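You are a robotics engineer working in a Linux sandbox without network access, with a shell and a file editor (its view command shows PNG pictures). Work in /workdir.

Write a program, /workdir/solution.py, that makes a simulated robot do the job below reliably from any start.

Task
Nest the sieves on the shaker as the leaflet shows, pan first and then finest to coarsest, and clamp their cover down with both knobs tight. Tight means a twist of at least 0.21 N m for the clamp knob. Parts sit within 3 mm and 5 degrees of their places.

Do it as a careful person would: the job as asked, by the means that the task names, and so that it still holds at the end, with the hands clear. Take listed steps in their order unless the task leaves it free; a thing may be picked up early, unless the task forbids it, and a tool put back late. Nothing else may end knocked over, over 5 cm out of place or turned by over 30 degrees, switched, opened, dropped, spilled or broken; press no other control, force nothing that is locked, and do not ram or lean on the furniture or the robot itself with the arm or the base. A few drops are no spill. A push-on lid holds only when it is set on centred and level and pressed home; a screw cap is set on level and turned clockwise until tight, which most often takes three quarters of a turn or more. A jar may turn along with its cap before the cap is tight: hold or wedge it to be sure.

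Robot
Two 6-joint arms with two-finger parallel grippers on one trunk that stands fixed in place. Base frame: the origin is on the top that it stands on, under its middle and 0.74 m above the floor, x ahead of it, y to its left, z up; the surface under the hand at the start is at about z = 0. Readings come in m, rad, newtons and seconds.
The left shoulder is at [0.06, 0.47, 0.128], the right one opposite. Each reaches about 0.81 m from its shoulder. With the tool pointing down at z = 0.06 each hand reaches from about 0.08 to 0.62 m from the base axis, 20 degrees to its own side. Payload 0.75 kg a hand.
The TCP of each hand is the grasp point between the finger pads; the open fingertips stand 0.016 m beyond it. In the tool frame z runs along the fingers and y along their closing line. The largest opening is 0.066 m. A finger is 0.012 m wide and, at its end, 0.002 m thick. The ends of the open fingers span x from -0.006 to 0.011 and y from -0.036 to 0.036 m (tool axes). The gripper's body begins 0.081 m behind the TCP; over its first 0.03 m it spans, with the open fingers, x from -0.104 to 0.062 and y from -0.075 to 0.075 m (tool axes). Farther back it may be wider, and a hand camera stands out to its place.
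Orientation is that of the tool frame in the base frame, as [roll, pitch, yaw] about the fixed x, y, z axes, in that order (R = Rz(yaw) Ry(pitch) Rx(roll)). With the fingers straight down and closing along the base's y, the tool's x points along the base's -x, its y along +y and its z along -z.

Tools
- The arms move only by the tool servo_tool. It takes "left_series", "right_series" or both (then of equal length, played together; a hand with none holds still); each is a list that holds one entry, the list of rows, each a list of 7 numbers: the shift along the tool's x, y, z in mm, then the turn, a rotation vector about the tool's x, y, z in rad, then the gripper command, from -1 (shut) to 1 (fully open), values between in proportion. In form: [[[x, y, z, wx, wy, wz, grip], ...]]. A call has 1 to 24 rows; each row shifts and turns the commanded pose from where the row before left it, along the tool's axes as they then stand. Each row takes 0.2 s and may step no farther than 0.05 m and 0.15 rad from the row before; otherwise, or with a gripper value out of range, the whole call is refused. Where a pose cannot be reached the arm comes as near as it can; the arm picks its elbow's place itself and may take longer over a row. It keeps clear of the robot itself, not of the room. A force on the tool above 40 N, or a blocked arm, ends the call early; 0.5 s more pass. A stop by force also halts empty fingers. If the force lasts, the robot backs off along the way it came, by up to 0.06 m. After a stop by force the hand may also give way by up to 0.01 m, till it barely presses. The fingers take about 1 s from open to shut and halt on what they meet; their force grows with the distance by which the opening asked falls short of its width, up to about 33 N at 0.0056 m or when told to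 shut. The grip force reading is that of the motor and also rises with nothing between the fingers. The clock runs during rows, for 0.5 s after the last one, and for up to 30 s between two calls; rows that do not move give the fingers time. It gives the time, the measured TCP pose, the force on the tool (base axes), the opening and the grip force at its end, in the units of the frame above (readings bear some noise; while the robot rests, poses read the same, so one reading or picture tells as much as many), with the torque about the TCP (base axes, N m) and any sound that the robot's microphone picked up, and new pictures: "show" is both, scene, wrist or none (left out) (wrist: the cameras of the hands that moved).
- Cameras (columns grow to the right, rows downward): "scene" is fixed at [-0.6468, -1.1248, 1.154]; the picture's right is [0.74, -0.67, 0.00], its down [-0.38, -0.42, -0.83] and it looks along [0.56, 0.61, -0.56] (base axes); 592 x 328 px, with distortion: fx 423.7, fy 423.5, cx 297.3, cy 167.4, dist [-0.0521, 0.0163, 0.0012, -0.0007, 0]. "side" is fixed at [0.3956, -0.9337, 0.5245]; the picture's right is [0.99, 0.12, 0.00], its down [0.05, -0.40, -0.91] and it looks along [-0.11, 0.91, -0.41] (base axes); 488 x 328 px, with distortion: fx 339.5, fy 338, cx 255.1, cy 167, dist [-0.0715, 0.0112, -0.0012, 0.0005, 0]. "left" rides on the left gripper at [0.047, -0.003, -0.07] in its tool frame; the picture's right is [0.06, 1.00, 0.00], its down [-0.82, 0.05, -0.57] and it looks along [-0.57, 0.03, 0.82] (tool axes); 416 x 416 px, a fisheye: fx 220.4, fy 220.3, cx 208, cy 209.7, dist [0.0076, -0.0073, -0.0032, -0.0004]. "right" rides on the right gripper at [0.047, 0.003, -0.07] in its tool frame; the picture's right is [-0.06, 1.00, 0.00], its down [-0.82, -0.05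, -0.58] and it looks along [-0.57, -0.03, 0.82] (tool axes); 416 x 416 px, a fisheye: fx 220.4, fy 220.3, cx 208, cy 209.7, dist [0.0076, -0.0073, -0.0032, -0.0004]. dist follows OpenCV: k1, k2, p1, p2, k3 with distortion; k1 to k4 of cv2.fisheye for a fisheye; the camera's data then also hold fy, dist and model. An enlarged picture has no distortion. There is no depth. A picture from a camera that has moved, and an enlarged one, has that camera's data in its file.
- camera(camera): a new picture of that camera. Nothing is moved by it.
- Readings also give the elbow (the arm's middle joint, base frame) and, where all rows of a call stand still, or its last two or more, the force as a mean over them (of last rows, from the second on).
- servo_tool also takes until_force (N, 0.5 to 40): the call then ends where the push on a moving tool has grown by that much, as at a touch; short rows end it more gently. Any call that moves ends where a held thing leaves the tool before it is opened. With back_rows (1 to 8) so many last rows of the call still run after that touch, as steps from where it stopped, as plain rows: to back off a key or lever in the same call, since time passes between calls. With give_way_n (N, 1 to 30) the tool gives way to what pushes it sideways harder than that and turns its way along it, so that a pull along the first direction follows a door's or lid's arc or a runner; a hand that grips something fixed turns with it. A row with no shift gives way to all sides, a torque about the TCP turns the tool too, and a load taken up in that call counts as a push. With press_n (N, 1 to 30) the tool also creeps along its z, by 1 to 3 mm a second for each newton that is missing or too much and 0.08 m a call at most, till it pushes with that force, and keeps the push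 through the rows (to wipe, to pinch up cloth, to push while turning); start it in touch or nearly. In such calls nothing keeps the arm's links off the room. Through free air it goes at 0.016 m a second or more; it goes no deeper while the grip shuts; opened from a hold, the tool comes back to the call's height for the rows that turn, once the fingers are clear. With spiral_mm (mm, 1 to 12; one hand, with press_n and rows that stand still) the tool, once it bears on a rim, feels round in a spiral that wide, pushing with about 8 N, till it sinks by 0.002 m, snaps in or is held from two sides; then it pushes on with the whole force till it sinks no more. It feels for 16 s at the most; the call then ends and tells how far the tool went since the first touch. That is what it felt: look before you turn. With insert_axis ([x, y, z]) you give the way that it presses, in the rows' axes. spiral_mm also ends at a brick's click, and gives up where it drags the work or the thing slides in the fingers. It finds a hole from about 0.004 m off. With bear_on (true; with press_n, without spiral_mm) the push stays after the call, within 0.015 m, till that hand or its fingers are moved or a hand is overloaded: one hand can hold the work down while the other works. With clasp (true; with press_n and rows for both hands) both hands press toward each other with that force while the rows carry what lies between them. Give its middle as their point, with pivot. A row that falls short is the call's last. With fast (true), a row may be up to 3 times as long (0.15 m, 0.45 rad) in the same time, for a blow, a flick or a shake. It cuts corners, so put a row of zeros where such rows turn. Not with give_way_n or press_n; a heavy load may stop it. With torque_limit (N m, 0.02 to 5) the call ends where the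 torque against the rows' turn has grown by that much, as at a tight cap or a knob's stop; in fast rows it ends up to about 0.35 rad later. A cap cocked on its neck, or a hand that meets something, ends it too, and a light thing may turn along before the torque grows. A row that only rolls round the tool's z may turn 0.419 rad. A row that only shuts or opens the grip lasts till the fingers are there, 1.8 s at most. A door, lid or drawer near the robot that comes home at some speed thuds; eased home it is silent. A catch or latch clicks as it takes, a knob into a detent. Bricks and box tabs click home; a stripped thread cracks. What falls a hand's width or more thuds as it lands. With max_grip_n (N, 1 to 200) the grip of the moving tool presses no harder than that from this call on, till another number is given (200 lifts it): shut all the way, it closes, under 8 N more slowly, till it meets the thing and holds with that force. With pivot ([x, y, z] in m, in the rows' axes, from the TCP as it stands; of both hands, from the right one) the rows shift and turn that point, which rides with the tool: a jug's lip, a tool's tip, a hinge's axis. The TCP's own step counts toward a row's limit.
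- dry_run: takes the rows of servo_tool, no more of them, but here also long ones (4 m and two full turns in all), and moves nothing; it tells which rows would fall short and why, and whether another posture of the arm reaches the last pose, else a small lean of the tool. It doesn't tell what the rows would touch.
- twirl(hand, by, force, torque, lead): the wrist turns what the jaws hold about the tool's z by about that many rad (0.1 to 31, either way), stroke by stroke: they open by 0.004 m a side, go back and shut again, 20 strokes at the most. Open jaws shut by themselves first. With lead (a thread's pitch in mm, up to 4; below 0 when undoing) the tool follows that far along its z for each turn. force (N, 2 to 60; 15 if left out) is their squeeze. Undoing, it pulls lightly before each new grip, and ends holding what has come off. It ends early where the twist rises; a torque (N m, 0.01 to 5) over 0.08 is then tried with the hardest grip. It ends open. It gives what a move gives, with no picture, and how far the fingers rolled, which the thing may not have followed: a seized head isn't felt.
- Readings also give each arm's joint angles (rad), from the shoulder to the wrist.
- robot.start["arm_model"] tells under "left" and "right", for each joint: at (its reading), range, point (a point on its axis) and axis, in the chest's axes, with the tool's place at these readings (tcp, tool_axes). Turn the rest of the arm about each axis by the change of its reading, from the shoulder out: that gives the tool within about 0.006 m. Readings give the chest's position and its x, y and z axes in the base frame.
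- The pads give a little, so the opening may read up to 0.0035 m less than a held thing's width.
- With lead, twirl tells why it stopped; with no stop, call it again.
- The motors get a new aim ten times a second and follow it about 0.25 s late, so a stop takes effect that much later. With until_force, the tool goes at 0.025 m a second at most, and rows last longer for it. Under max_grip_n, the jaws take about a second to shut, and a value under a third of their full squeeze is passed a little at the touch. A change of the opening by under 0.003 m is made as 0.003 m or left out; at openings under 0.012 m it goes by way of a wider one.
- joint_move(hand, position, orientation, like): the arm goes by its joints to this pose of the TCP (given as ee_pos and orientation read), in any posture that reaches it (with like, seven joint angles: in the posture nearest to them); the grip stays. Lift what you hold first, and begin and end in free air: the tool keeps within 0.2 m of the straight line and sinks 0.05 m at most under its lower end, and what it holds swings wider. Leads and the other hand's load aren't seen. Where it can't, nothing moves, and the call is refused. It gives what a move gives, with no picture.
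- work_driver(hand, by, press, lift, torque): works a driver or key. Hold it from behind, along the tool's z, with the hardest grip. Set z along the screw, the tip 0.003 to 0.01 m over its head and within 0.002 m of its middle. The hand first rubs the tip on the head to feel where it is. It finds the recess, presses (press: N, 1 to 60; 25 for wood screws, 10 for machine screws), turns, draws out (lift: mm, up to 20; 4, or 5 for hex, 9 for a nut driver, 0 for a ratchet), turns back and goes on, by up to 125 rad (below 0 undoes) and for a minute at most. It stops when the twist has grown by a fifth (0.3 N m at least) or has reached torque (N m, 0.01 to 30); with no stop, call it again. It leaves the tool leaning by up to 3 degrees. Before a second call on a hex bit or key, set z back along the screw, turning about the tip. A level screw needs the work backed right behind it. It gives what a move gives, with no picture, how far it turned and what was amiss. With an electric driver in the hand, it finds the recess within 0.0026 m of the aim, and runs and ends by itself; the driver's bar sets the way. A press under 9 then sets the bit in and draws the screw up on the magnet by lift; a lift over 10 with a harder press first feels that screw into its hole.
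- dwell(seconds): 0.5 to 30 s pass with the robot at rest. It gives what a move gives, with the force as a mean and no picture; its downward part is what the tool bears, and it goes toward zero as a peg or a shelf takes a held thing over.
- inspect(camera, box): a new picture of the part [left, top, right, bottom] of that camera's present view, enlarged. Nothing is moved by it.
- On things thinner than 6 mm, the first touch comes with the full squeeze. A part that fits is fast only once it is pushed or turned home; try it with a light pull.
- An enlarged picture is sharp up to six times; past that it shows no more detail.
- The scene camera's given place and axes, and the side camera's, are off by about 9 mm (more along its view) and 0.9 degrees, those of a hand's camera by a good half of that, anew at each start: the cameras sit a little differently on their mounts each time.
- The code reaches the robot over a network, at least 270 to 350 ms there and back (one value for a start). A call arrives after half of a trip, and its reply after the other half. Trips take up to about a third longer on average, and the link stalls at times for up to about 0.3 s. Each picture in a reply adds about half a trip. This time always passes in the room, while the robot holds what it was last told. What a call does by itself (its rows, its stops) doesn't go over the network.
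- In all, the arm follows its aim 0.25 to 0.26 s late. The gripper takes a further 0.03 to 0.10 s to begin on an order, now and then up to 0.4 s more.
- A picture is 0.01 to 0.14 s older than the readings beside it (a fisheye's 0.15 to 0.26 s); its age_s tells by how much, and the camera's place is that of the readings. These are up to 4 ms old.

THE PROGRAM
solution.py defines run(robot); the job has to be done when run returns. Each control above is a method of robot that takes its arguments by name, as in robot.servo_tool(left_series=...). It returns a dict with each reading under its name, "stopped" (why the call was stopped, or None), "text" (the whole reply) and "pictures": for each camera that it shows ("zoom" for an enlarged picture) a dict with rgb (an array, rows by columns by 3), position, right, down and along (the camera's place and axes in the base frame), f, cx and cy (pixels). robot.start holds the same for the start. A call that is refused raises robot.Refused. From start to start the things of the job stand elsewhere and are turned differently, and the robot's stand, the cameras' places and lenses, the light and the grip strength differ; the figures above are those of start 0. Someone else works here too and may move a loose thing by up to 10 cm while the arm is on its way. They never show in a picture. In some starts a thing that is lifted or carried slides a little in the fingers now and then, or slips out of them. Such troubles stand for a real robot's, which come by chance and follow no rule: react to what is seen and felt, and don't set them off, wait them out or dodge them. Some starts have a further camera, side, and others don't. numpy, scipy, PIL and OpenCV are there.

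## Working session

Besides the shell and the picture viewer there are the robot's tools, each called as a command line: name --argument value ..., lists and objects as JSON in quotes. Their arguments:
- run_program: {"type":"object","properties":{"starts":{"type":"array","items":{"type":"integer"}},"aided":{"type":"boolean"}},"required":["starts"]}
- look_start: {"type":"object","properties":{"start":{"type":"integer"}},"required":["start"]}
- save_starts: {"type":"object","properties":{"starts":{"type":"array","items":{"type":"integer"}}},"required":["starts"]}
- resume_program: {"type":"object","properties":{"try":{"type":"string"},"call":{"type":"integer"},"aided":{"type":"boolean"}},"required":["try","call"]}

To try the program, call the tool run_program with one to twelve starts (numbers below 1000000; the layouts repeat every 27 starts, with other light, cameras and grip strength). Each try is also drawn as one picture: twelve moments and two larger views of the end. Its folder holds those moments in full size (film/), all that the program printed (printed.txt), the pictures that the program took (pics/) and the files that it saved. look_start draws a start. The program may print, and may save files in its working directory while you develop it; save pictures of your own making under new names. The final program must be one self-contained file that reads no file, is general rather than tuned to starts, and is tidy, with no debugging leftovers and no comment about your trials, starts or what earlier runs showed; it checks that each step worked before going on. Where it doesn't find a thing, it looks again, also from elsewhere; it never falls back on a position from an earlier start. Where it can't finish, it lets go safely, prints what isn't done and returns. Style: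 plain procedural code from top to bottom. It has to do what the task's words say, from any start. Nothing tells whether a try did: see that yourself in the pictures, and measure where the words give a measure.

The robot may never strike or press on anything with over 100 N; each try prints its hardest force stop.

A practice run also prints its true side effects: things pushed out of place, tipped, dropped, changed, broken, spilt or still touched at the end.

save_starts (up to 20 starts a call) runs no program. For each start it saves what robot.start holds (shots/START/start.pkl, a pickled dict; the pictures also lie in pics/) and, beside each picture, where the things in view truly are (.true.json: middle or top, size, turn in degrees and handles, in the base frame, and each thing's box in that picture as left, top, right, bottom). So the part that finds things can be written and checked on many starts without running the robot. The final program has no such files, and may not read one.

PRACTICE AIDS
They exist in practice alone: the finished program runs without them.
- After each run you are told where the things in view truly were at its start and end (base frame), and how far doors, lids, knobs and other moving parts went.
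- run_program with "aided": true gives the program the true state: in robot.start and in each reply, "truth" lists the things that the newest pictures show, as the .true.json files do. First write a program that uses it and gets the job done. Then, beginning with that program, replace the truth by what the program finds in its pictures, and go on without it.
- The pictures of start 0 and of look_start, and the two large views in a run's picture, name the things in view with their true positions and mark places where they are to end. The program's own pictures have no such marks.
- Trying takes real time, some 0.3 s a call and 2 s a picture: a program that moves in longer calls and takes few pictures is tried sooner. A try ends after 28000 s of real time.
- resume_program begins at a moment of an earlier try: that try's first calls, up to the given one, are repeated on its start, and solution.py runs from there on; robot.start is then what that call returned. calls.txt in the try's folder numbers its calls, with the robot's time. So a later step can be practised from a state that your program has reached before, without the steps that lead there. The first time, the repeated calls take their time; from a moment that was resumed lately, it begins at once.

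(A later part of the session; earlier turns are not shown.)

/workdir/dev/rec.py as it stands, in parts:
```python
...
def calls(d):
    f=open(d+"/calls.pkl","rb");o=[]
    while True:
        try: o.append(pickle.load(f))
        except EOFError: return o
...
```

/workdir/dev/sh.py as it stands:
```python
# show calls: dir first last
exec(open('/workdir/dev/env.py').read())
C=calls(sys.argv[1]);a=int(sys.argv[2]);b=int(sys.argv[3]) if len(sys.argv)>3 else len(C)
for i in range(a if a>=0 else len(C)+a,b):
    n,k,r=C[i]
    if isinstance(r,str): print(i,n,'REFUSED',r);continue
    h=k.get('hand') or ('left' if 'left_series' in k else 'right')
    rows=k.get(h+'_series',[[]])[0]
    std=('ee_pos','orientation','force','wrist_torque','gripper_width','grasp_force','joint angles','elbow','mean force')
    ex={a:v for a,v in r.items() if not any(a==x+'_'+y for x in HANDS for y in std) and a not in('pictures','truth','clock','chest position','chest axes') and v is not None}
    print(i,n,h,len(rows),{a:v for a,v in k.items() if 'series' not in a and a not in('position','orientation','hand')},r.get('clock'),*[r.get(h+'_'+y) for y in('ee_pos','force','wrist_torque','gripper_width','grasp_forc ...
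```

```bash
cd /workdir; for s in 24 12; do echo == $s; grep -v "^      k" runs/031_start$s/log.txt | grep -v stroke | cut -c1-230 | sed -n '/^bar /,$p' | head -120; done
```

```text
== 24
bar right merit 0.0143 tilt 30.0 stop [0.2069 0.0255 0.    ] call 313
   hover bar [ 1.1 -0.1 -0.5] 0.91 94
   load [-0.9 -2.7  0.2] turn [-0.8 -0.2  0.4] 0.85 140 width 0.0353
   load [-1.4 -1.6  0.2] turn [-0.2  0.7  0.2] 0.87 139 width 0.0353
bar left merit 0.0122 tilt 25.0 stop None call 333
   hover bar [-0.9 -1.2  1.2] 0.93 136
   load [0.1 0.3 0.8] turn [-0.2  1.6 -0.4] 0.86 142 width 0.0353
   load [ 0.4 -0.3 -0.4] turn [-0.2  1.6  0.2] 0.77 143 width 0.0353
   above [-0.3 -0.5  3.2]
   load [-0.3  0.   0.2] turn [-0.6 -0.2  0. ] 0.74 145 width 0.0353
   rods: aside 0.6 middle -14.4 highest -13.9
   rods: aside 0.6 middle -14.4 highest -13.9
   on [  0.6   0.1 -14.4]
   down [0.6 0.2 2. ]
   placed bar [0.2 0.3 0.5] lean 4.3 0.74 134
   round bar [ 1.  -0.5 -0.6] lean 1.4 0.71
SAVED 9 call 367 clock None
knob 1 right merit 0.0283 tilt 35.0 stop None call 367
   hover knob 1 [ 1.   0.3 -0.4] 0.7 30
   load [2.2 0.8 0.6] turn [-0.   0.5  0.3] 0.76 126 width 0.0269
   load [ 0.5 -0.4 -0.1] turn [-0.1 -0.2  0.7] 0.81 126 width 0.0269
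   bar [ 1.   2.4 -1.7] 0.66 75
   above [-0.6  0.1  3.8]
   load [-0.4 -0.1 -0.1] turn [-0.1  0.3  1.7] 0.81 126 width 0.0269
   rods: aside 1.3 middle -10.4 highest -10.4
   rods: aside 1.3 middle -10.4 highest -10.4
   on [ -0.2   0.1 -10.4]
   placed knob 1 [ 1.7  4.1 -1.8] lean 6.9 0.7 30
SAVED 10 call 396 clock None
knob 2 left merit 0.0215 tilt 30.0 stop None call 396
   hover knob 2 [-8.3  0.5  1.7] 0.73 30
   load [-0.1 -0.4  0.3] turn [ 0.2  0.5 -1.4] 0.77 126 width 0.0287
   load [-0.9  0.2 -0.3] turn [ 0.  -0.1  0.3] 0.82 124 width 0.0287
   bar [ 0.4 -0.  -0.7] 0.73 78
   above [-0.3 -0.1  3.6]
   load [ 0.1 -0.3 -0.6] turn [-0.   0.4  0.4] 0.79 124 width 0.0287
   rods: aside 2.4 middle -10.2 highest -10.2
   rods: aside 2.4 middle -10.2 highest -10.2
   on [  2.1  -0.8 -10.2]
   placed knob 2 [ 2.8 -0.   0.1] lean 2.9 0.64 30
SAVED 11 call 422 clock None
wrench knob 1 (np.float64(0.14681026093463478), 'right') [40. 95.  5.] call 422
   bar [ 1.   1.7 -0.4] 0.67 52
   gap 7.76 [  1.4 -78.8 229.8] 0.81
   bar [ 0.8  1.7 -0.1] 0.71 53
   gap 4.75 [  1.2 -78.9 227.2] 0.78
   bar [1.1 1.3 0.2] 0.69 59
   gap 1.50 [  1.3 -78.6 224.2] 0.73
   bar [ 1.2  1.9 -0.7] 0.69 55
   gap 1.61 [  1.3 -78.8 223.5] 0.71
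   bar [-0.   2.1 -1.5] 0.71 50
   gap 1.60 [  1.3 -78.7 222.6] 0.71
   bar [ 1.3  0.9 -2. ] 0.69 57
   gap 1.36 [  1.3 -79.  221.8] 0.67
   bar [ 1.6  1.1 -3. ] 0.68 59
   gap 1.52 [  1.1 -78.8 221.1] 0.62
TROUBLE the knob is not seen on its rod call 516
wrench knob 1 (np.float64(0.14070584120745638), 'right') [40. 95.  5.] call 519
   bar [ 1.1 -0.9 -2.4] 0.63 74
   gap -0.02 [  1.2 -78.7 220.1] 0.64
SAVED 12 call 525 clock 1071.8
wrench knob 2 (np.float64(0.2246705487440879), 'left') [  35.   25. -110.] call 525
   bar [-5.1  2.1  9.5] 0.25 136
   gap 11.66 [  2.1  79.8 234.2] 0.66
   bar [-3.2  3.7  7.8] 0.3 135
   gap 10.75 [  2.1  79.9 233.2] 0.67
   bar [-3.1  3.5  7.7] 0.28 135
   gap 10.29 [  2.   79.8 232.8] 0.69
   bar [-4.1  3.7  8.4] 0.3 135
   gap 10.44 [  2.   79.8 232.9] 0.7
   bar [-3.4  3.5  8.3] 0.27 134
   gap 10.44 [  2.   79.8 232.9] 0.69
   bar [-3.7  3.1  8.5] 0.29 137
   gap 10.46 [  1.9  80.4 233. ] 0.69
   bar [-2.7  3.2  7.6] 0.25 135
   gap 10.28 [  1.7  80.2 232.8] 0.68
   bar [-3.5  3.5  7.8] 0.26 135
   gap 10.29 [  2.3  79.9 232.8] 0.67
   bar [-1.4  2.6  5.2] 0.25 134
   gap 10.28 [  1.7  79.9 232.8] 0.68
   bar [2.7 0.  0.6] 0.3 134
   gap 10.21 [  1.9  80.5 232.7] 0.71
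   bar [3.2 0.  2.6] 0.34 132
   gap 10.62 [  2.5  81.1 233.1] 0.77
SOUND call 696 heard: thud
TROUBLE the knob is not seen on its rod call 707
wrench knob 2 (np.float64(0.2026074402252619), 'left') [  35.   30. -105.] call 710
TROUBLE the knob is not seen on its rod call 715
wrench knob 2 (np.float64(0.2026074402252619), 'left') [  35.   30. -105.] call 718
TROUBLE the knob is not seen on its rod call 723
wrench knob 2 (np.float64(0.2026074402252619), 'left') [  35.   30. -105.] call 726
TROUBLE the knob is not seen on its rod call 731
wrench knob 2 (np.float64(0.2026074402252619), 'left') [  35.   30. -105.] call 734
TROUBLE the knob is not seen on its rod call 739
wrench knob 2 (np.float64(0.2026074402252619), 'left') [  35.   30. -105.] call 742
TROUBLE the knob is not seen on its rod call 747
wrench knob 2 (np.float64(0.2026074402252619), 'left') [  35.   30. -105.] call 750
TROUBLE the knob is not seen on its rod call 755
wrench knob 2 (np.float64(0.2026074402252619), 'left') [  35.   30. -105.] call 758
TROUBLE the knob is not seen on its rod call 763
== 12
bar right merit 0.0051 tilt 40.0 stop None call 393
   hover bar [ 2.1  2.5 -2.6] 0.9 130
   load [-3.   0.5  0.5] turn [ 0.6  0.4 -0.3] 0.84 100 width 0.0355
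   load [-0.4 -0.3  0.1] turn [-0.2  0.2  0.5] 0.78 116 width 0.0355
   above [-0.5  0.2  3.2]
   load [-0.   0.1 -0.7] turn [-0.9  0.   0.2] 0.77 116 width 0.0355
   rods: aside 1.3 middle -1.3 highest -1.2
call 419 stopped: stopped in row 5 (right hand): it sank and bears again, or is held from two sides; the commanded pose is now the measured one
   spiral [('the right tool went since the first touch', [0.0018, 0.0027, -0.0097])]  it sank and bears again, or is held from two side
   load [  0.1  -7.6 -14.7] turn [-18.2  -0.8  -1.9] 0.65 110 width 0.0355
   rods: aside 3.1 middle -24.1 highest -3.4
   load [  0.4   7.3 -15.2] turn [-11.9  -1.2   1.1] 0.48 104 width 0.0355
call 427 stopped: stopped in row 19 (right hand): the force on the tool passed its limit at 40 N (the readings are from after the stop); the commanded pose is now the measured one
TROUBLE the right arm fell short: stopped in row 19 (right hand): the force on the tool passed its limit at 40 N (the readings are from after the stop); the commanded pose is now the measured one call 427
   rods: aside 11.6 middle -24.1 highest -17.1
TROUBLE the bar cannot be set there as it is held call 430
   rods: aside 9.8 middle -16.8 highest -6.6
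TROUBLE the bar cannot be set there as it is held call 432
   rods: aside 6.8 middle -9.4 highest 4.3
call 434 stopped: stopped in row 4 (right hand): the held thing left the tool; the commanded pose is now the measured one
TROUBLE the right arm fell short: stopped in row 4 (right hand): the held thing left the tool; the commanded pose is now the measured one call 434
   round bar [ 7.5  8.  -1.6] lean 23.4 0.27
   look_for bar [ 0.3873 -0.2957 -0.    ] 0.35 0.26
   look_for bar [ 0.4016 -0.2032  0.    ] 0.09 0.08
TROUBLE the bar was not found call 494
   round bar [  1.8   0.1 -17.2] lean 5.0 0.36
   look_for bar [ 0.388  -0.2911  0.    ] 0.35 0.27
   look_for bar [ 0.4016 -0.2042  0.    ] 0.08 0.07
TROUBLE the bar was not found call 553
   round bar [  1.8   1.3 -18.4] lean 5.3 0.35
   look_for bar [ 0.3858 -0.2957  0.    ] 0.36 0.25
   look_for bar [ 0.4002 -0.2051 -0.    ] 0.08 0.08
TROUBLE the bar was not found call 612
   round bar [  2.9  -3.7 -32.3] lean 12.5 0.56
   round bar [-0.3  4.2 -2.1] lean 11.5 0.67
bar left merit 0.0242 tilt 20.0 stop None call 629
   hover bar [-0.8 -7.2  5. ] 0.77 190
call 637 stopped: stopped in row 5 (left hand): the held thing left the tool; the commanded pose is now the measured one
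TROUBLE the left arm fell short: stopped in row 5 (left hand): the held thing left the tool; the commanded pose is now the measured one call 637
```

View /workdir/runs/031_start24/film.png

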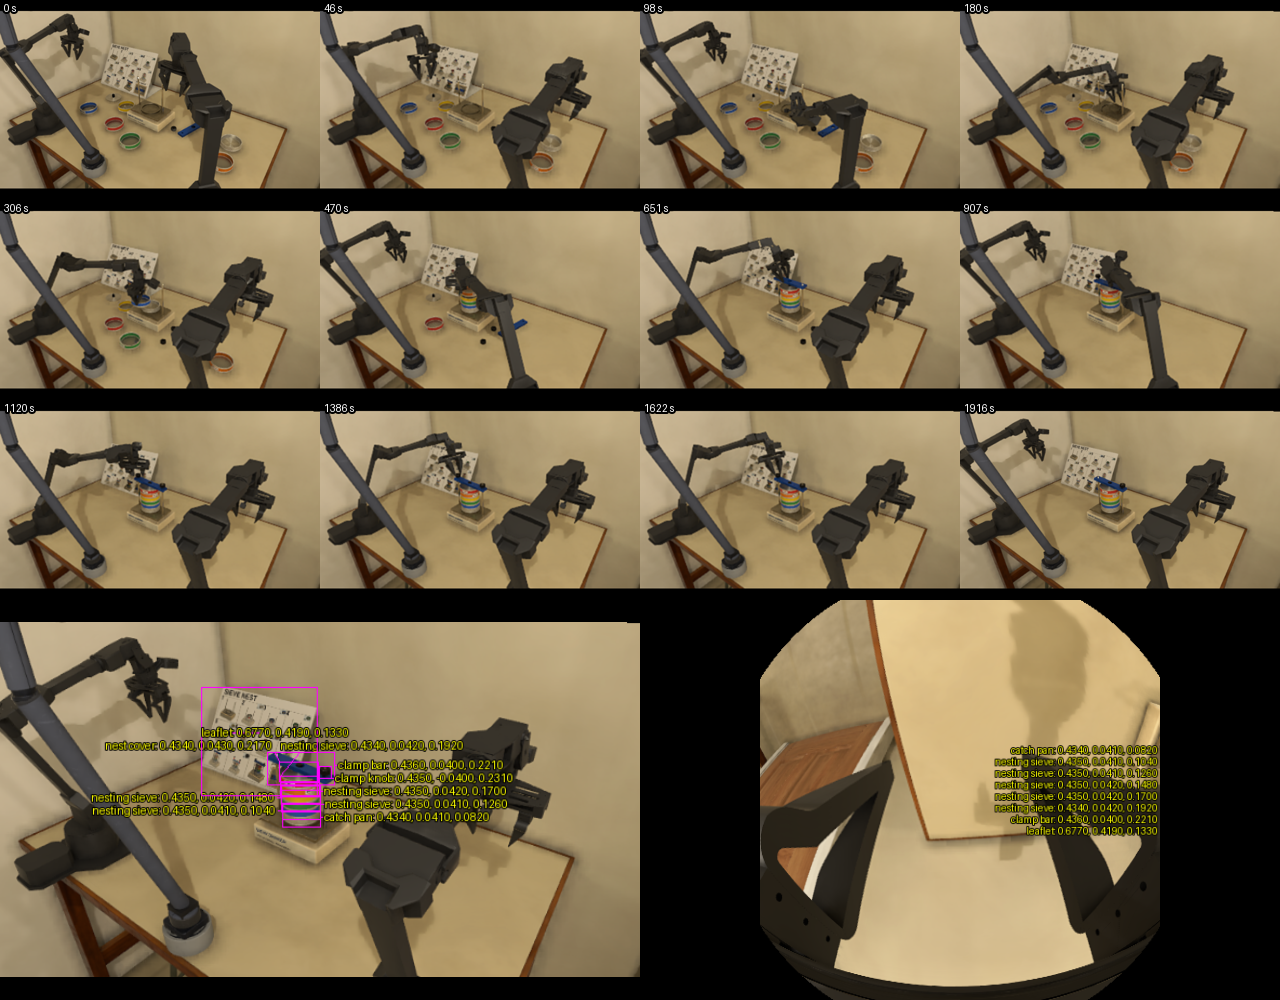

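```bash
cd /workdir && cat > dev/tr.py <<'EOF'
exec(open('/workdir/dev/env.py').read())
C=calls(sys.argv[1]);last=None
for i in range(int(sys.argv[2]),min(int(sys.argv[3]),len(C))):
    n,k,r=C[i]
    if isinstance(r,str): continue
    t=[(x['name'][-5:],x['centre'],x['yaw'],x.get('tilt')) for x in r.get('truth') or [] if any(w in x['name'] for w in sys.argv[4].split(',')) and x['centre'][2]>0.1]
    if t and t!=last: print(i,n,t);last=t
EOF
python dev/tr.py runs/031_start12 405 440 bar,cover; python dev/sh.py runs/031_start12 412 435 | cut -c1-260; python dev/tr.py runs/031_start24 422 530 bar,knob; grep "^      k" runs/031_start12/log.txt | sed -n '/call 4[0-3][0-9] /p' | cut -c1-100
```

```text
405 servo_tool [('cover', [0.384, 0.041, 0.217], 163.0, 0)]
410 servo_tool [('cover', [0.384, 0.041, 0.217], 163.0, 0), ('p bar', [0.386, 0.034, 0.258], 90.0, 1)]
411 dwell [('cover', [0.384, 0.041, 0.217], 163.0, 0), ('p bar', [0.386, 0.035, 0.257], 90.0, 1)]
413 servo_tool [('cover', [0.384, 0.041, 0.217], 163.0, 0), ('p bar', [0.382, 0.036, 0.249], 90.0, 1)]
414 servo_tool [('cover', [0.384, 0.041, 0.217], 163.0, 0), ('p bar', [0.382, 0.037, 0.253], 90.0, 1)]
415 servo_tool [('cover', [0.384, 0.041, 0.217], 163.0, 0), ('p bar', [0.382, 0.038, 0.248], 90.0, 1)]
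419 servo_tool [('cover', [0.384, 0.041, 0.217], 163.0, 0), ('p bar', [0.384, 0.041, 0.233], 90.0, 10)]
423 servo_tool [('cover', [0.384, 0.041, 0.217], 163.0, 0), ('p bar', [0.385, 0.042, 0.236], 90.0, 11)]
425 dwell [('cover', [0.384, 0.041, 0.217], 163.0, 0), ('p bar', [0.385, 0.042, 0.237], 90.0, 11)]
427 servo_tool [('cover', [0.384, 0.041, 0.217], 163.0, 0), ('p bar', [0.382, 0.041, 0.236], 88.0, 10)]
428 dwell [('cover', [0.384, 0.041, 0.217], 163.0, 0), ('p bar', [0.382, 0.041, 0.236], 88.0, 9)]
429 joint_move [('cover', [0.384, 0.041, 0.217], 163.0, 0), ('p bar', [0.382, 0.041, 0.235], 88.0, 9)]
430 servo_tool [('cover', [0.384, 0.041, 0.217], 163.0, 0), ('p bar', [0.383, 0.042, 0.24], 89.0, 13)]
431 dwell [('cover', [0.384, 0.041, 0.217], 163.0, 0), ('p bar', [0.383, 0.042, 0.241], 89.0, 13)]
433 dwell [('cover', [0.384, 0.041, 0.217], 163.0, 0), ('p bar', [0.383, 0.042, 0.242], 89.0, 13)]
434 servo_tool [('cover', [0.384, 0.041, 0.217], 163.0, 0), ('p bar', [0.382, 0.041, 0.235], 88.0, 12)]
412 camera right 0 {'camera': 'right'} None None None None None None {'taken': ''}
413 servo_tool right 2 {} 743.4 [0.3811, 0.0021, 0.2554] [12.0, 12.5, 2.5] [-0.26, 0.08, -0.03] 0.0355 31.5 {"right joints allow a turn about the tool's z of": [3.84, -2.094]}
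414 servo_tool right 3 {} 744.8 [0.3812, 0.0026, 0.2582] [6.3, 5.9, -3.3] [-0.15, 0.05, 0.18] 0.0355 30.8 {"right joints allow a turn about the tool's z of": [3.84, -2.094]}
415 servo_tool right 6 {} 746.9 [0.3804, 0.0032, 0.2535] [9.4, 9.2, 5.9] [-0.31, 0.09, -0.01] 0.0355 30.8 {"right joints allow a turn about the tool's z of": [3.84, -2.094]}
416 dwell right 0 {'seconds': 0.5} 748.2 [0.3804, 0.0033, 0.2535] [9.4, 8.8, 6.3] [-0.34, 0.06, 0.0] 0.0355 31.3 {}
417 camera right 0 {'camera': 'right'} None None None None None None {'taken': ''}
418 joint_move right 0 {} 749.9 [0.3803, 0.0033, 0.2535] [2.6, 3.9, 0.9] [-0.24, -0.01, -0.03] 0.0355 30.5 {}
419 servo_tool right 5 {'press_n': 8, 'spiral_mm': 5, 'insert_axis': [0.646244873039435, 0.07461676467048525, 0.7594734376529267]} 756.6 [0.3814, 0.007, 0.2433] [-2.4, -1.6, -0.9] [-0.13, -0.11, -0.06] 0.0355 32.0 {'stopped': 'stopped in row 5 (right hand): it
420 dwell right 0 {'seconds': 0.5} 757.9 [0.3814, 0.007, 0.2434] [-1.1, -0.7, -2.2] [0.08, -0.11, -0.05] 0.0355 31.1 {}
421 camera right 0 {'camera': 'right'} None None None None None None {'taken': ''}
422 joint_move right 0 {} 760.0 [0.3814, 0.007, 0.2434] [1.7, 1.9, 0.6] [0.07, 0.21, 0.1] 0.0355 31.0 {}
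423 servo_tool right 24 {} 765.6 [0.3799, 0.006, 0.2447] [14.8, 18.1, -5.5] [-0.34, -0.05, -0.24] 0.0355 30.9 {"right joints allow a turn about the tool's z of": [4.189, -1.745]}
424 servo_tool right 2 {} 766.9 [0.3796, 0.0059, 0.2447] [15.9, 21.3, -6.5] [-0.27, -0.11, -0.34] 0.0355 31.5 {"right joints allow a turn about the tool's z of": [4.189, -1.745]}
425 dwell right 0 {'seconds': 0.5} 768.3 [0.3794, 0.0059, 0.245] [13.5, 19.9, -7.2] [-0.29, -0.08, -0.31] 0.0355 30.6 {}
426 camera right 0 {'camera': 'right'} None None None None None None {'taken': ''}
427 servo_tool right 23 {} 773.8 [0.373, 0.0035, 0.2423] [-4.7, -1.6, -4.0] [0.18, -0.05, -0.08] 0.036 30.5 {'stopped': 'stopped in row 19 (right hand): the force on the tool passed its limit at 40 N (the readings are from after the stop); the commanded pose i
428 dwell right 0 {'seconds': 1.0} 775.6 [0.3731, 0.0034, 0.242] [-4.2, -1.8, -3.0] [0.14, -0.11, -0.21] 0.036 31.6 {'stops so far': '1, the hardest at 40 N'}
429 joint_move right 0 {} 776.6 [0.3735, 0.0031, 0.2418] [-2.1, -1.6, -3.7] [0.12, -0.02, 0.03] 0.0358 31.3 {'stops so far': '1, the hardest at 40 N'}
430 servo_tool right 4 {} 778.3 [0.3765, 0.0032, 0.2508] [-1.2, 3.7, -17.9] [0.17, -0.3, -0.61] 0.0357 31.3 {"right joints allow a turn about the tool's z of": [4.363, -1.571], 'stops so far': '1, the hardest at 40 N'}
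431 dwell right 0 {'seconds': 1.0} 780.4 [0.3765, 0.0032, 0.2512] [-1.8, 4.0, -17.3] [0.1, -0.28, -0.63] 0.0357 31.0 {'stops so far': '1, the hardest at 40 N'}
432 servo_tool right 4 {} 782.0 [0.3774, 0.0012, 0.2602] [-8.0, -2.2, -19.9] [0.16, -0.18, -0.5] 0.0355 31.3 {"right joints allow a turn about the tool's z of": [4.189, -1.745], 'stops so far': '1, the hardest at 40 N'}
433 dwell right 0 {'seconds': 1.0} 784.1 [0.3772, 0.0011, 0.2606] [-2.4, -1.1, -14.9] [0.09, -0.1, -0.16] 0.0355 31.2 {'stops so far': '1, the hardest at 40 N'}
434 servo_tool right 4 {} 786.2 [0.3761, 0.0017, 0.2887] [-1.3, -0.4, -0.8] [0.05, -0.09, -0.11] 0.0 24.4 {'stopped': 'stopped in row 4 (right hand): the held thing left the tool; the commanded pose is now the measured one', "right joints allow a turn about th
422 camera [('p bar', [0.435, 0.041, 0.217], -90.0, 0), (' knob', [0.435, -0.04, 0.241], 91.0, 0), (' knob', [0.435, 0.12, 0.241], 15.0, 0)]
430 servo_tool [('p bar', [0.435, 0.041, 0.217], -90.0, 0), (' knob', [0.435, -0.04, 0.24], -3.0, 0), (' knob', [0.435, 0.12, 0.241], 15.0, 0)]
432 servo_tool [('p bar', [0.435, 0.041, 0.217], -90.0, 0), (' knob', [0.435, -0.04, 0.24], -94.0, 0), (' knob', [0.435, 0.12, 0.241], 15.0, 0)]
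434 servo_tool [('p bar', [0.435, 0.041, 0.217], -90.0, 0), (' knob', [0.435, -0.04, 0.24], 177.0, 0), (' knob', [0.435, 0.12, 0.241], 15.0, 0)]
435 servo_tool [('p bar', [0.435, 0.041, 0.217], -90.0, 0), (' knob', [0.435, -0.04, 0.24], 176.0, 0), (' knob', [0.435, 0.12, 0.241], 15.0, 0)]
436 servo_tool [('p bar', [0.435, 0.041, 0.217], -90.0, 0), (' knob', [0.435, -0.04, 0.239], 85.0, 0), (' knob', [0.435, 0.12, 0.241], 15.0, 0)]
437 servo_tool [('p bar', [0.435, 0.041, 0.217], -90.0, 0), (' knob', [0.435, -0.04, 0.24], 85.0, 0), (' knob', [0.435, 0.12, 0.241], 15.0, 0)]
438 servo_tool [('p bar', [0.435, 0.041, 0.217], -90.0, 0), (' knob', [0.435, -0.04, 0.239], -5.0, 0), (' knob', [0.435, 0.12, 0.241], 15.0, 0)]
440 servo_tool [('p bar', [0.435, 0.041, 0.217], -90.0, 0), (' knob', [0.435, -0.04, 0.239], -96.0, 0), (' knob', [0.435, 0.12, 0.241], 15.0, 0)]
442 servo_tool [('p bar', [0.435, 0.041, 0.217], -90.0, 0), (' knob', [0.435, -0.04, 0.239], 172.0, 0), (' knob', [0.435, 0.12, 0.241], 15.0, 0)]
444 servo_tool [('p bar', [0.435, 0.041, 0.217], -90.0, 0), (' knob', [0.435, -0.04, 0.238], 79.0, 0), (' knob', [0.435, 0.12, 0.241], 15.0, 0)]
446 servo_tool [('p bar', [0.435, 0.041, 0.217], -90.0, 0), (' knob', [0.435, -0.04, 0.238], -12.0, 0), (' knob', [0.435, 0.12, 0.241], 15.0, 0)]
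452 servo_tool [('p bar', [0.435, 0.041, 0.217], -90.0, 0), (' knob', [0.435, -0.04, 0.238], -104.0, 0), (' knob', [0.435, 0.12, 0.241], 15.0, 0)]
454 servo_tool [('p bar', [0.435, 0.041, 0.217], -90.0, 0), (' knob', [0.435, -0.04, 0.237], 165.0, 0), (' knob', [0.435, 0.12, 0.241], 15.0, 0)]
455 servo_tool [('p bar', [0.435, 0.041, 0.217], -90.0, 0), (' knob', [0.435, -0.04, 0.237], 164.0, 0), (' knob', [0.435, 0.12, 0.241], 15.0, 0)]
456 servo_tool [('p bar', [0.435, 0.041, 0.217], -90.0, 0), (' knob', [0.435, -0.04, 0.237], 74.0, 0), (' knob', [0.435, 0.12, 0.241], 15.0, 0)]
458 servo_tool [('p bar', [0.435, 0.041, 0.217], -90.0, 0), (' knob', [0.435, -0.04, 0.237], -17.0, 0), (' knob', [0.435, 0.12, 0.241], 15.0, 0)]
459 servo_tool [('p bar', [0.435, 0.041, 0.217], -90.0, 0), (' knob', [0.435, -0.04, 0.237], -18.0, 0), (' knob', [0.435, 0.12, 0.241], 15.0, 0)]
460 servo_tool [('p bar', [0.435, 0.041, 0.217], -90.0, 0), (' knob', [0.435, -0.04, 0.236], -108.0, 0), (' knob', [0.435, 0.12, 0.241], 15.0, 0)]
462 servo_tool [('p bar', [0.435, 0.041, 0.217], -90.0, 0), (' knob', [0.435, -0.04, 0.236], 162.0, 0), (' knob', [0.435, 0.12, 0.241], 15.0, 0)]
464 servo_tool [('p bar', [0.435, 0.041, 0.217], -90.0, 0), (' knob', [0.435, -0.04, 0.236], 72.0, 0), (' knob', [0.435, 0.12, 0.241], 15.0, 0)]
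466 servo_tool [('p bar', [0.435, 0.041, 0.217], -90.0, 0), (' knob', [0.435, -0.04, 0.235], -18.0, 0), (' knob', [0.435, 0.12, 0.241], 15.0, 0)]
468 servo_tool [('p bar', [0.435, 0.041, 0.217], -90.0, 0), (' knob', [0.435, -0.04, 0.235], -107.0, 0), (' knob', [0.435, 0.12, 0.241], 15.0, 0)]
469 servo_tool [('p bar', [0.435, 0.041, 0.217], -90.0, 0), (' knob', [0.435, -0.04, 0.235], -108.0, 0), (' knob', [0.435, 0.12, 0.241], 15.0, 0)]
474 servo_tool [('p bar', [0.435, 0.041, 0.217], -90.0, 0), (' knob', [0.435, -0.04, 0.235], 162.0, 0), (' knob', [0.435, 0.12, 0.241], 15.0, 0)]
475 servo_tool [('p bar', [0.435, 0.041, 0.217], -89.0, 0), (' knob', [0.435, -0.04, 0.235], 162.0, 0), (' knob', [0.435, 0.12, 0.241], 15.0, 0)]
476 servo_tool [('p bar', [0.435, 0.041, 0.217], -89.0, 0), (' knob', [0.435, -0.04, 0.234], 71.0, 0), (' knob', [0.435, 0.12, 0.241], 15.0, 0)]
477 servo_tool [('p bar', [0.435, 0.041, 0.217], -90.0, 0), (' knob', [0.435, -0.04, 0.234], 71.0, 0), (' knob', [0.435, 0.12, 0.241], 15.0, 0)]
482 servo_tool [('p bar', [0.435, 0.041, 0.217], -90.0, 0), (' knob', [0.435, -0.04, 0.234], -18.0, 0), (' knob', [0.435, 0.12, 0.241], 15.0, 0)]
484 servo_tool [('p bar', [0.435, 0.041, 0.217], -90.0, 0), (' knob', [0.435, -0.04, 0.234], -110.0, 0), (' knob', [0.435, 0.12, 0.241], 15.0, 0)]
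485 servo_tool [('p bar', [0.434, 0.04, 0.217], -90.0, 0), (' knob', [0.435, -0.04, 0.234], -110.0, 0), (' knob', [0.435, 0.12, 0.241], 15.0, 0)]
486 servo_tool [('p bar', [0.434, 0.04, 0.217], -90.0, 0), (' knob', [0.435, -0.04, 0.234], 160.0, 0), (' knob', [0.435, 0.12, 0.241], 15.0, 0)]
492 servo_tool [('p bar', [0.434, 0.04, 0.217], -90.0, 1), (' knob', [0.435, -0.04, 0.233], 70.0, 0), (' knob', [0.435, 0.12, 0.241], 15.0, 0)]
493 servo_tool [('p bar', [0.434, 0.039, 0.217], -90.0, 0), (' knob', [0.435, -0.04, 0.233], 70.0, 0), (' knob', [0.435, 0.12, 0.241], 15.0, 0)]
494 servo_tool [('p bar', [0.434, 0.039, 0.218], -90.0, 1), (' knob', [0.435, -0.04, 0.233], -19.0, 0), (' knob', [0.435, 0.12, 0.241], 15.0, 0)]
495 servo_tool [('p bar', [0.435, 0.039, 0.218], -90.0, 1), (' knob', [0.435, -0.04, 0.233], -19.0, 0), (' knob', [0.435, 0.12, 0.241], 15.0, 0)]
496 servo_tool [('p bar', [0.435, 0.039, 0.219], -90.0, 2), (' knob', [0.435, -0.04, 0.233], -109.0, 0), (' knob', [0.435, 0.12, 0.241], 15.0, 0)]
502 servo_tool [('p bar', [0.435, 0.04, 0.219], -89.0, 3), (' knob', [0.435, -0.04, 0.232], 160.0, 0), (' knob', [0.435, 0.12, 0.241], 15.0, 0)]
503 servo_tool [('p bar', [0.435, 0.04, 0.219], -90.0, 3), (' knob', [0.435, -0.04, 0.232], 160.0, 0), (' knob', [0.435, 0.12, 0.241], 15.0, 0)]
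504 servo_tool [('p bar', [0.435, 0.04, 0.22], -89.0, 4), (' knob', [0.435, -0.04, 0.232], 71.0, 0), (' knob', [0.435, 0.12, 0.242], 14.0, 4)]
505 servo_tool [('p bar', [0.436, 0.04, 0.22], -90.0, 4), (' knob', [0.435, -0.04, 0.232], 72.0, 0), (' knob', [0.435, 0.12, 0.242], 14.0, 4)]
510 servo_tool [('p bar', [0.436, 0.04, 0.221], -90.0, 4), (' knob', [0.435, -0.04, 0.232], -18.0, 0), (' knob', [0.435, 0.12, 0.243], 15.0, 4)]
511 servo_tool [('p bar', [0.436, 0.04, 0.221], -90.0, 4), (' knob', [0.435, -0.04, 0.232], -19.0, 0), (' knob', [0.435, 0.119, 0.243], 15.0, 4)]
512 servo_tool [('p bar', [0.436, 0.04, 0.221], -90.0, 5), (' knob', [0.435, -0.04, 0.231], -108.0, 0), (' knob', [0.435, 0.119, 0.245], 15.0, 5)]
      k 57 call 409 [('p bar', [0.114, 0.024, 0.046], 0)] [1.3, 1.4, 0.8, 2.4, 1.9, 1.3, 1.2]
      k 58 call 412 [('p bar', [0.386, 0.035, 0.257], 1)] 
      k 59 call 417 [('p bar', [0.382, 0.038, 0.248], 1)] [1.9, 0.7]
      k 60 call 421 [('p bar', [0.384, 0.041, 0.233], 10)] 
      k 61 call 426 [('p bar', [0.385, 0.042, 0.237], 11)] 
```

```bash
cd /workdir && for s in 4 26 15 17 2 13; do echo == $s; grep -v "^      k" runs/031_start$s/log.txt | grep -E "TROUBLE|SOUND|rods:|spiral|placed|round|gap|tight|loose|down \[|not level|look_for|REFUSED" | grep -v "^   down .*lean" | cut -c1-150 | awk '!s[$0]++' ; done
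```

```text
== 4
   not level
   placed pan [-0.3 -0.2  1. ] lean 0.7 0.78 106
   placed blue [ 1.9 -0.5  1.5] lean 0.8 0.75 167
TROUBLE the green is not where it was call 165
   look_for green [ 0.4115 -0.201  -0.    ] 0.37 0.79
   placed green [0.3 0.1 1. ] lean 0.5 0.79 166
   placed yellow [ 1.4 -0.3  1.6] lean 0.2 0.87 141
   placed orange [ 0.3 -0.3  1.5] lean 0.1 0.82 144
   placed red [ 0.9 -0.3  1.4] lean 0.2 0.85 148
   placed cover [-0.3 -0.4  0.8] lean 0.1 0.81 85
   rods: aside 1.2 middle -11.7 highest -11.6
   down [-0.6 -1.1  0.8]
   placed bar [-1.3 -1.2 -0.1] lean 4.4 0.82 183
   round bar [ 2.   0.6 -0.5] lean 6.3 0.66
   rods: aside 0.2 middle -14.0 highest -13.9
   down [-0.4  0.5  1.3]
   placed bar [-0.8  0.3  0.2] lean 1.4 0.78 138
   rods: aside 1.5 middle -9.5 highest -9.5
   placed knob 1 [ 0.9  2.7 -1.1] lean 1.3 0.77 62
   rods: aside 1.1 middle -8.0 highest -8.0
   placed knob 2 [ 0.3 -3.5 -1.3] lean 6.0 0.58 30
   gap 7.95 [  0.1 -78.9 230.6] 0.87
   gap 4.02 [  0.6 -79.  227.4] 0.84
   gap 1.26 [  0.7 -78.9 224.7] 0.79
   gap 1.13 [  0.5 -78.9 224.4] 0.78
   gap 1.08 [  0.6 -79.  223.8] 0.79
   gap 0.86 [  0.8 -78.8 223.8] 0.77
   gap 7.55 [ -1.4  81.8 230.4] 0.76
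   gap 5.41 [ -1.7  81.6 227.8] 0.73
   gap 2.35 [ -1.7  81.6 224.8] 0.71
   gap 0.29 [ -1.3  81.8 222.5] 0.6
   gap 0.61 [ -1.5  81.7 222.3] 0.63
   gap -0.13 [ -0.6  82.2 222.2] 0.63
   tight idle 0.16 [(0.36, 0.0273)] [(' bar', 217, 90.0, 1), ('knob', 234, -30.0, 0), ('knob', 233, 133.0, 0)]
   gap 0.13 [  0.3 -78.7 223.9] 0.8
   loose idle 0.19 [(0.07, 0.0269), (0.06, 0.0269), (0.06, 0.0269), (0.07, 0.0269), (0.02, 0.0269), (-0.04, 0.0269), (-0.01, 0.0269), (0.02, 0.0269), 
   loose idle 0.15 [(0.14, 0.0269), (0.15, 0.0269), (0.17, 0.0269), (0.15, 0.0269), (0.14, 0.0269), (0.13, 0.0269), (0.11, 0.0269), (0.14, 0.0269), (0
   tight idle 0.13 [(0.32, 0.0269), (0.28, 0.0269), (0.24, 0.0269), (0.22, 0.0269), (0.2, 0.0269), (0.23, 0.0269), (0.24, 0.0269), (0.26, 0.0269), (0.
   gap 0.49 [ -1.3  82.  222.2] 0.62
   tight idle 0.15 [(0.46, 0.0269)] [(' bar', 217, 90.0, 0), ('knob', 233, 79.0, 0), ('knob', 233, 131.0, 0)]
== 26
TROUBLE the right arm fell short: stopped in row 6 (right hand): the held thing left the tool; the commanded pose is now the measured one call 118
   look_for pan [ 0.4612 -0.2037 -0.    ] 0.71 0.72
TROUBLE the right arm fell short: stopped in row 11 (right hand): the held thing left the tool; the commanded pose is now the measured one call 141
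   look_for pan [ 0.3977 -0.1538  0.    ] 0.54 0.35
   look_for pan [ 0.3989 -0.1542  0.    ] 0.55 0.34
   look_for pan [ 0.3988 -0.154   0.    ] 0.59 0.43
   look_for pan [ 0.3986 -0.1541  0.    ] 0.55 0.43
TROUBLE the pan was not found call 210
   look_for pan [ 0.3989 -0.1541 -0.    ] 0.58 0.39
   look_for pan [ 0.3993 -0.1546 -0.    ] 0.59 0.38
   look_for pan [ 0.399  -0.1541  0.    ] 0.61 0.43
   look_for pan [ 0.3987 -0.1539  0.    ] 0.57 0.43
   placed pan [0.5 0.  0.1] lean 0.2 0.78 108
   placed blue [ 0.7 -0.2  1.3] lean 0.4 0.74 164
   placed green [0.7 0.  0.6] lean 0.2 0.77 167
   placed yellow [-0.2 -1.8  1.7] lean 0.5 0.83 154
TROUBLE the orange is not in the fingers as it should be call 428
   look_for orange [ 0.1682 -0.2599 -0.    ] 0.31 0.84
TROUBLE the orange is not where it was call 442
   look_for orange [ 0.2439 -0.2854 -0.    ] 0.32 0.79
   placed orange [ 0.4 -0.6  0.3] lean 0.2 0.76 168
   placed red [0.8 0.4 1.6] lean 0.3 0.83 156
   placed cover [-0.2  0.1  1. ] lean 0.4 0.76 86
   rods: aside 1.5 middle -18.0 highest -17.8
   down [-1.  1.  0.]
   placed bar [ 0.2  1.2 -0.4] lean 0.8 0.76 126
   rods: aside 0.7 middle -10.6 highest -10.6
   placed knob 1 [ 0.   0.3 -0.8] lean 1.3 0.73 60
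   rods: aside 1.0 middle -9.8 highest -9.8
   placed knob 2 [1.3 1.3 1. ] lean 5.7 0.67 30
   gap 8.12 [  0.1 -80.  229.7] 0.79
   gap 4.86 [  0.1 -79.9 226.8] 0.8
   gap 3.22 [  0.1 -79.9 223.6] 0.76
   gap 0.99 [  0.2 -79.9 221.5] 0.75
   gap 0.56 [  0.  -80.  221.2] 0.72
   gap 5.38 [  2.1  80.4 229.8] 0.84
   gap 0.85 [  2.6  80.5 227.1] 0.81
   gap 0.87 [  2.1  80.3 226. ] 0.81
   gap 0.88 [  2.3  80.3 225.4] 0.8
   gap 0.83 [  2.4  80.5 224.1] 0.83
   gap 0.54 [  2.1  80.2 223.3] 0.79
   gap 0.49 [  2.4  80.1 223.5] 0.81
   tight idle 0.19 [(0.55, 0.0283)] [(' bar', 217, -90.0, 1), ('knob', 232, -12.0, 0), ('knob', 234, 142.0, 0)]
   gap 0.65 [  0.1 -80.  221. ] 0.76
   tight idle 0.19 [(0.35, 0.0272)] [(' bar', 217, -90.0, 1), ('knob', 232, -19.0, 0), ('knob', 234, 143.0, 0)]
   gap 0.62 [  2.2  80.3 223.3] 0.82
   loose idle 0.15 [(0.16, 0.0274), (0.13, 0.0274), (0.13, 0.0274), (0.15, 0.0275), (0.15, 0.0275), (0.12, 0.0274), (0.14, 0.0274), (0.09, 0.0274), (0
   tight idle 0.17 [(0.19, 0.0272), (0.22, 0.0272), (0.2, 0.0272), (0.22, 0.0272), (0.2, 0.0272), (0.21, 0.0272), (0.18, 0.0272), (0.24, 0.0272), (0.2
   gap 1.01 [  0.1 -79.7 220.9] 0.74
   tight idle 0.16 [(0.69, 0.0269)] [(' bar', 216, -90.0, 0), ('knob', 232, -21.0, 0), ('knob', 233, -120.0, 0)]
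== 15
   placed pan [0.8 0.4 1.4] lean 1.3 0.87 91
TROUBLE the left arm fell short: stopped in row 5 (left hand): the held thing left the tool; the commanded pose is now the measured one call 115
   look_for blue [ 0.1536  0.3052 -0.    ] 0.35 0.63
   placed blue [ 0.1 -1.8  1.1] lean 0.8 0.81 103
   placed green [ 1.  -0.1  1.7] lean 0.2 0.77 169
   placed yellow [ 0.6 -0.5  1.5] lean 0.6 0.79 139
   placed orange [0.5 1.4 0.8] lean 0.2 0.8 143
   placed red [-0.8 -0.3  1.6] lean 0.5 0.81 144
   placed cover [-0.4  0.1  0.6] lean 0.2 0.79 85
   rods: aside 0.7 middle -13.5 highest -13.3
   down [1.  0.8 0.7]
   placed bar [ 0.5  0.5 -0.6] lean 1.5 0.83 154
   rods: aside 2.3 middle -10.1 highest -10.1
   placed knob 1 [ 0.5  5.7 -2.3] lean 5.7 0.59 30
   rods: aside 1.3 middle -0.1 highest -0.1
   spiral [('the right tool went since the first touch', [-0.0006, -0.0007, -0.0019])]  it sank and bears again, or is held from two side
   rods: aside 1.1 middle -10.3 highest -10.3
   placed knob 2 [ 1.8  2.1 -1.2] lean 1.9 0.79 63
   gap 8.11 [  0.5 -77.4 230. ] 0.74
   gap 4.64 [  0.3 -77.7 227.4] 0.69
   gap 2.33 [  0.1 -77.4 224.3] 0.67
   gap 1.16 [  0.3 -77.5 223. ] 0.66
   gap 0.18 [  0.2 -77.5 222.6] 0.62
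   gap 6.94 [ -1.   79.8 230.5] 0.82
   gap 4.07 [ -1.1  79.6 227.7] 0.81
   gap 1.43 [ -0.8  79.9 224.8] 0.78
   gap 0.31 [ -0.7  80.  223.5] 0.8
   gap 0.07 [ -0.5  79.6 223. ] 0.74
   gap 0.06 [ -0.8  79.7 223.1] 0.74
   tight idle 0.19 [(0.22, 0.0267), (0.21, 0.0267), (0.2, 0.0267), (0.2, 0.0267), (0.18, 0.0267), (0.16, 0.0267), (0.16, 0.0267), (0.16, 0.0267), (0.0
   gap 1.35 [  0.  -77.2 222.6] 0.59
   tight idle 0.18 [(0.24, 0.027), (0.28, 0.027), (0.26, 0.027), (0.27, 0.027), (0.32, 0.027), (0.31, 0.027), (0.26, 0.027), (0.28, 0.027), (0.24, 0.0
   gap 0.24 [ -0.7  79.7 222.8] 0.72
   tight idle 0.21 [(0.3, 0.029), (0.28, 0.0288), (0.14, 0.028), (0.4, 0.027)] [(' bar', 217, -90.0, 0), ('knob', 233, -170.0, 0), ('knob', 233, -172.
   gap 0.65 [  0.1 -77.4 222.2] 0.56
   tight idle 0.16 [(0.41, 0.027)] [(' bar', 217, -90.0, 0), ('knob', 233, -178.0, 0), ('knob', 233, -172.0, 0)]
== 17
TROUBLE out of reach call 94
   rods: aside 3.0 middle -150.3 highest -150.3
   not level
   placed pan [ 0.4 -0.5  0.9] lean 0.5 0.79 93
   placed blue [ 1.1 -0.1  1. ] lean 0.9 0.78 83
TROUBLE the green is not in the fingers as it should be call 186
   look_for green [ 0.3119 -0.1157 -0.    ] 0.26 0.79
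   placed green [-0.4  0.   1.6] lean 0.2 0.82 107
   placed yellow [-0.2  0.   1.6] lean 0.2 0.85 145
   placed orange [1.1 0.5 0.7] lean 0.1 0.8 168
   placed red [ 0.4 -0.5  1. ] lean 0.2 0.83 149
   placed cover [ 0.7 -1.3  0.6] lean 0.3 0.78 86
TROUBLE the bar is not in the fingers as it should be call 360
   rods: aside 0.6 middle -0.5 highest 0.8
   rods: aside 1.2 middle 0.6 highest 1.4
   spiral [('the left tool went since the first touch', [-0.001, 0.0011, -0.0001])] 
   rods: aside 1.3 middle -28.5 highest -27.5
   down [0.3 1.7 0.4]
   placed bar [-0.   1.6 -0.1] lean 0.7 0.72 137
   rods: aside 0.5 middle -4.4 highest -4.4
   placed knob 1 [ 2.2  1.6 -1.2] lean 6.7 0.69 30
   rods: aside 1.2 middle 0.4 highest 0.4
   spiral [('the left tool went since the first touch', [0.0001, 0.0002, -0.0031])] 
   rods: aside 2.1 middle -10.5 highest -10.5
   placed knob 2 [ 1.7  2.  -0.1] lean 2.1 0.75 59
   gap 8.38 [  0.9 -79.1 230.3] 0.82
   gap 5.17 [  0.9 -79.  227.2] 0.84
   gap 2.53 [  1.1 -79.  224.4] 0.79
   gap 0.44 [  1.  -78.9 222.6] 0.77
   gap 6.72 [  1.8  81.1 229.6] 0.75
   gap 2.95 [  2.4  82.  226.1] 0.74
   gap 0.51 [  1.9  81.6 223.7] 0.74
   gap 0.85 [  1.2  81.1 223.5] 0.74
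   gap 0.45 [  1.3  81.4 222.6] 0.68
   gap -0.29 [  1.8  81.4 221.8] 0.65
   gap 0.27 [  1.4  81.1 222.4] 0.64
   tight idle 0.12 [(0.16, 0.028), (0.13, 0.028), (0.18, 0.028), (0.15, 0.028), (0.15, 0.028), (0.19, 0.028), (0.15, 0.028), (0.19, 0.028), (0.22, 0.0
   gap 0.98 [  1.1 -78.9 222.6] 0.76
   tight idle 0.15 [(0.27, 0.0269), (0.32, 0.0269), (0.27, 0.0269), (0.23, 0.0269), (0.25, 0.0269), (0.24, 0.0269), (0.28, 0.0269), (0.32, 0.0269), (0
   gap 0.40 [  1.5  81.1 221.9] 0.59
   tight idle 0.14 [(0.19, 0.0286), (0.11, 0.0277), (0.34, 0.0269)] [(' bar', 217, 90.0, 0), ('knob', 233, -4.0, 0), ('knob', 233, -25.0, 0)]
== 2
   placed pan [-0.4  0.3  0.6] lean 0.1 0.79 96
   placed blue [ 0.7 -0.3  0.8] lean 0.4 0.73 170
   placed green [ 0.4 -0.5  0.5] lean 0.0 0.83 164
   placed yellow [-0.5 -0.3  1.6] lean 0.2 0.83 152
   placed orange [-0.2  0.3  1.7] lean 0.2 0.82 159
   placed red [ 0.1 -0.2  1.8] lean 0.1 0.81 145
   placed cover [ 0.2 -0.3  0.9] lean 0.2 0.74 86
   rods: aside 0.8 middle -10.9 highest -10.4
   down [0.5 0.7 0.7]
   placed bar [ 0.2  0.8 -1.2] lean 2.2 0.78 126
   rods: aside 3.2 middle -1.2 highest -1.2
   spiral [('the right tool went since the first touch', [-0.0003, -0.0002, -0.001])] 
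   rods: aside 0.9 middle -10.9 highest -10.9
   placed knob 1 [ 0.9  0.2 -0.8] lean 0.4 0.77 61
   rods: aside 0.4 middle -9.6 highest -9.6
   placed knob 2 [ 0.4 -1.6 -0.6] lean 6.3 0.69 30
   gap 7.47 [  0.3 -80.1 230. ] 0.77
   gap 5.70 [  0.3 -80.6 227.1] 0.75
   gap 2.31 [  0.4 -80.4 224.1] 0.72
   gap 0.89 [  0.4 -80.2 222.7] 0.72
   gap 7.83 [  0.8  80.  229.9] 0.84
   gap 4.54 [  0.8  80.1 227.1] 0.79
   gap 2.10 [  0.9  80.2 224.4] 0.77
   gap -0.16 [  1.   80.1 222.3] 0.75
   gap 0.31 [  1.   79.8 222.4] 0.77
   loose idle 0.13 [(0.1, 0.0269), (0.12, 0.0269), (0.08, 0.0269), (0.05, 0.0269), (0.12, 0.0269), (0.12, 0.0269), (0.12, 0.0269), (0.06, 0.0269), (0.
   tight idle 0.16 [(0.32, 0.0269), (0.32, 0.0269), (0.33, 0.0269), (0.34, 0.0269)] [(' bar', 217, -90.0, 0), ('knob', 233, 154.0, 0), ('knob', 234, 7
   gap 1.18 [  0.3 -80.3 222.6] 0.73
   loose idle 0.19 [(0.18, 0.0269), (0.18, 0.0269), (0.17, 0.0269), (0.17, 0.0269), (0.11, 0.0269), (0.07, 0.0269), (0.09, 0.0269), (0.06, 0.0269), (0
   tight idle 0.21 [(0.29, 0.0269), (0.29, 0.0269), (0.24, 0.0269), (0.21, 0.0269), (0.24, 0.0269), (0.2, 0.0269), (0.16, 0.0269), (0.23, 0.0269), (0.
   gap 0.20 [  0.7  80.  222. ] 0.72
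   tight idle 0.16 [(0.35, 0.029)] [(' bar', 216, -90.0, 0), ('knob', 233, 153.0, 0), ('knob', 233, -91.0, 0)]
== 13
   placed pan [-0.6  0.4  1. ] lean 0.6 0.88 91
   placed blue [ 3.6 -1.7 -0.9] lean 2.7 0.67 90
   round blue [ 1.4 -1.3 -5.4] lean 4.9 0.64
   placed blue [-1.5  0.1  0.5] lean 0.8 0.78 108
   placed green [0.9 0.8 1.2] lean 0.1 0.77 169
   placed yellow [0.1 0.4 1.9] lean 0.6 0.82 144
   placed orange [0.1 0.2 1.5] lean 0.2 0.77 142
   placed red [-0.1 -0.7  1.8] lean 0.4 0.81 159
   placed cover [ 0.4 -1.4  0.9] lean 0.2 0.79 85
   rods: aside 0.4 middle -14.7 highest -13.9
   down [-0.1  0.3 -0.1]
   placed bar [-0.8  1.1 -0.3] lean 1.6 0.87 131
   rods: aside 0.7 middle -9.7 highest -9.7
   placed knob 1 [ 0.2  1.7 -0.3] lean 0.8 0.75 62
   rods: aside 0.7 middle -9.2 highest -9.2
   placed knob 2 [ 0.5 -1.7 -0.1] lean 0.4 0.72 60
   gap 8.05 [ -0.7 -79.3 230.2] 0.72
   gap 4.87 [ -0.8 -79.1 227.3] 0.76
   gap 1.74 [ -0.8 -79.1 224.4] 0.77
   gap 1.11 [ -0.8 -79.  223.4] 0.75
   gap 0.49 [ -0.8 -79.  223. ] 0.75
   gap 10.76 [  0.7  80.  230.7] 0.81
   gap 5.65 [  0.8  80.  227.7] 0.79
   gap 1.42 [  0.7  80.1 224.9] 0.75
   gap 2.48 [  0.7  79.9 223.6] 0.73
   gap 2.80 [  0.6  79.9 222.6] 0.63
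   gap 1.87 [  1.6  80.2 222.2] 0.57
   gap 2.16 [  0.9  79.8 222.5] 0.65
   gap 0.80 [  3.3  78.9 221.1] 0.59
   gap -0.07 [  0.9  80.2 222.1] 0.65
   tight idle 0.13 [(0.43, 0.027)] [(' bar', 217, -90.0, 0), ('knob', 233, 46.0, 0), ('knob', 234, -37.0, 0)]
   gap 1.08 [ -0.7 -79.2 223. ] 0.74
   loose idle 0.17 [(0.15, 0.027), (0.22, 0.027), (0.17, 0.027), (0.18, 0.027), (0.2, 0.027), (0.2, 0.027), (0.15, 0.027), (0.15, 0.027), (0.11, 0.027
   tight idle 0.15 [(0.35, 0.027)] [(' bar', 216, -90.0, 0), ('knob', 233, 46.0, 0), ('knob', 233, -178.0, 0)]
   gap 0.54 [  0.7  80.  222.3] 0.63
   tight idle 0.18 [(0.36, 0.027)] [(' bar', 216, -90.0, 0), ('knob', 233, 46.0, 0), ('knob', 233, -178.0, 0)]
```

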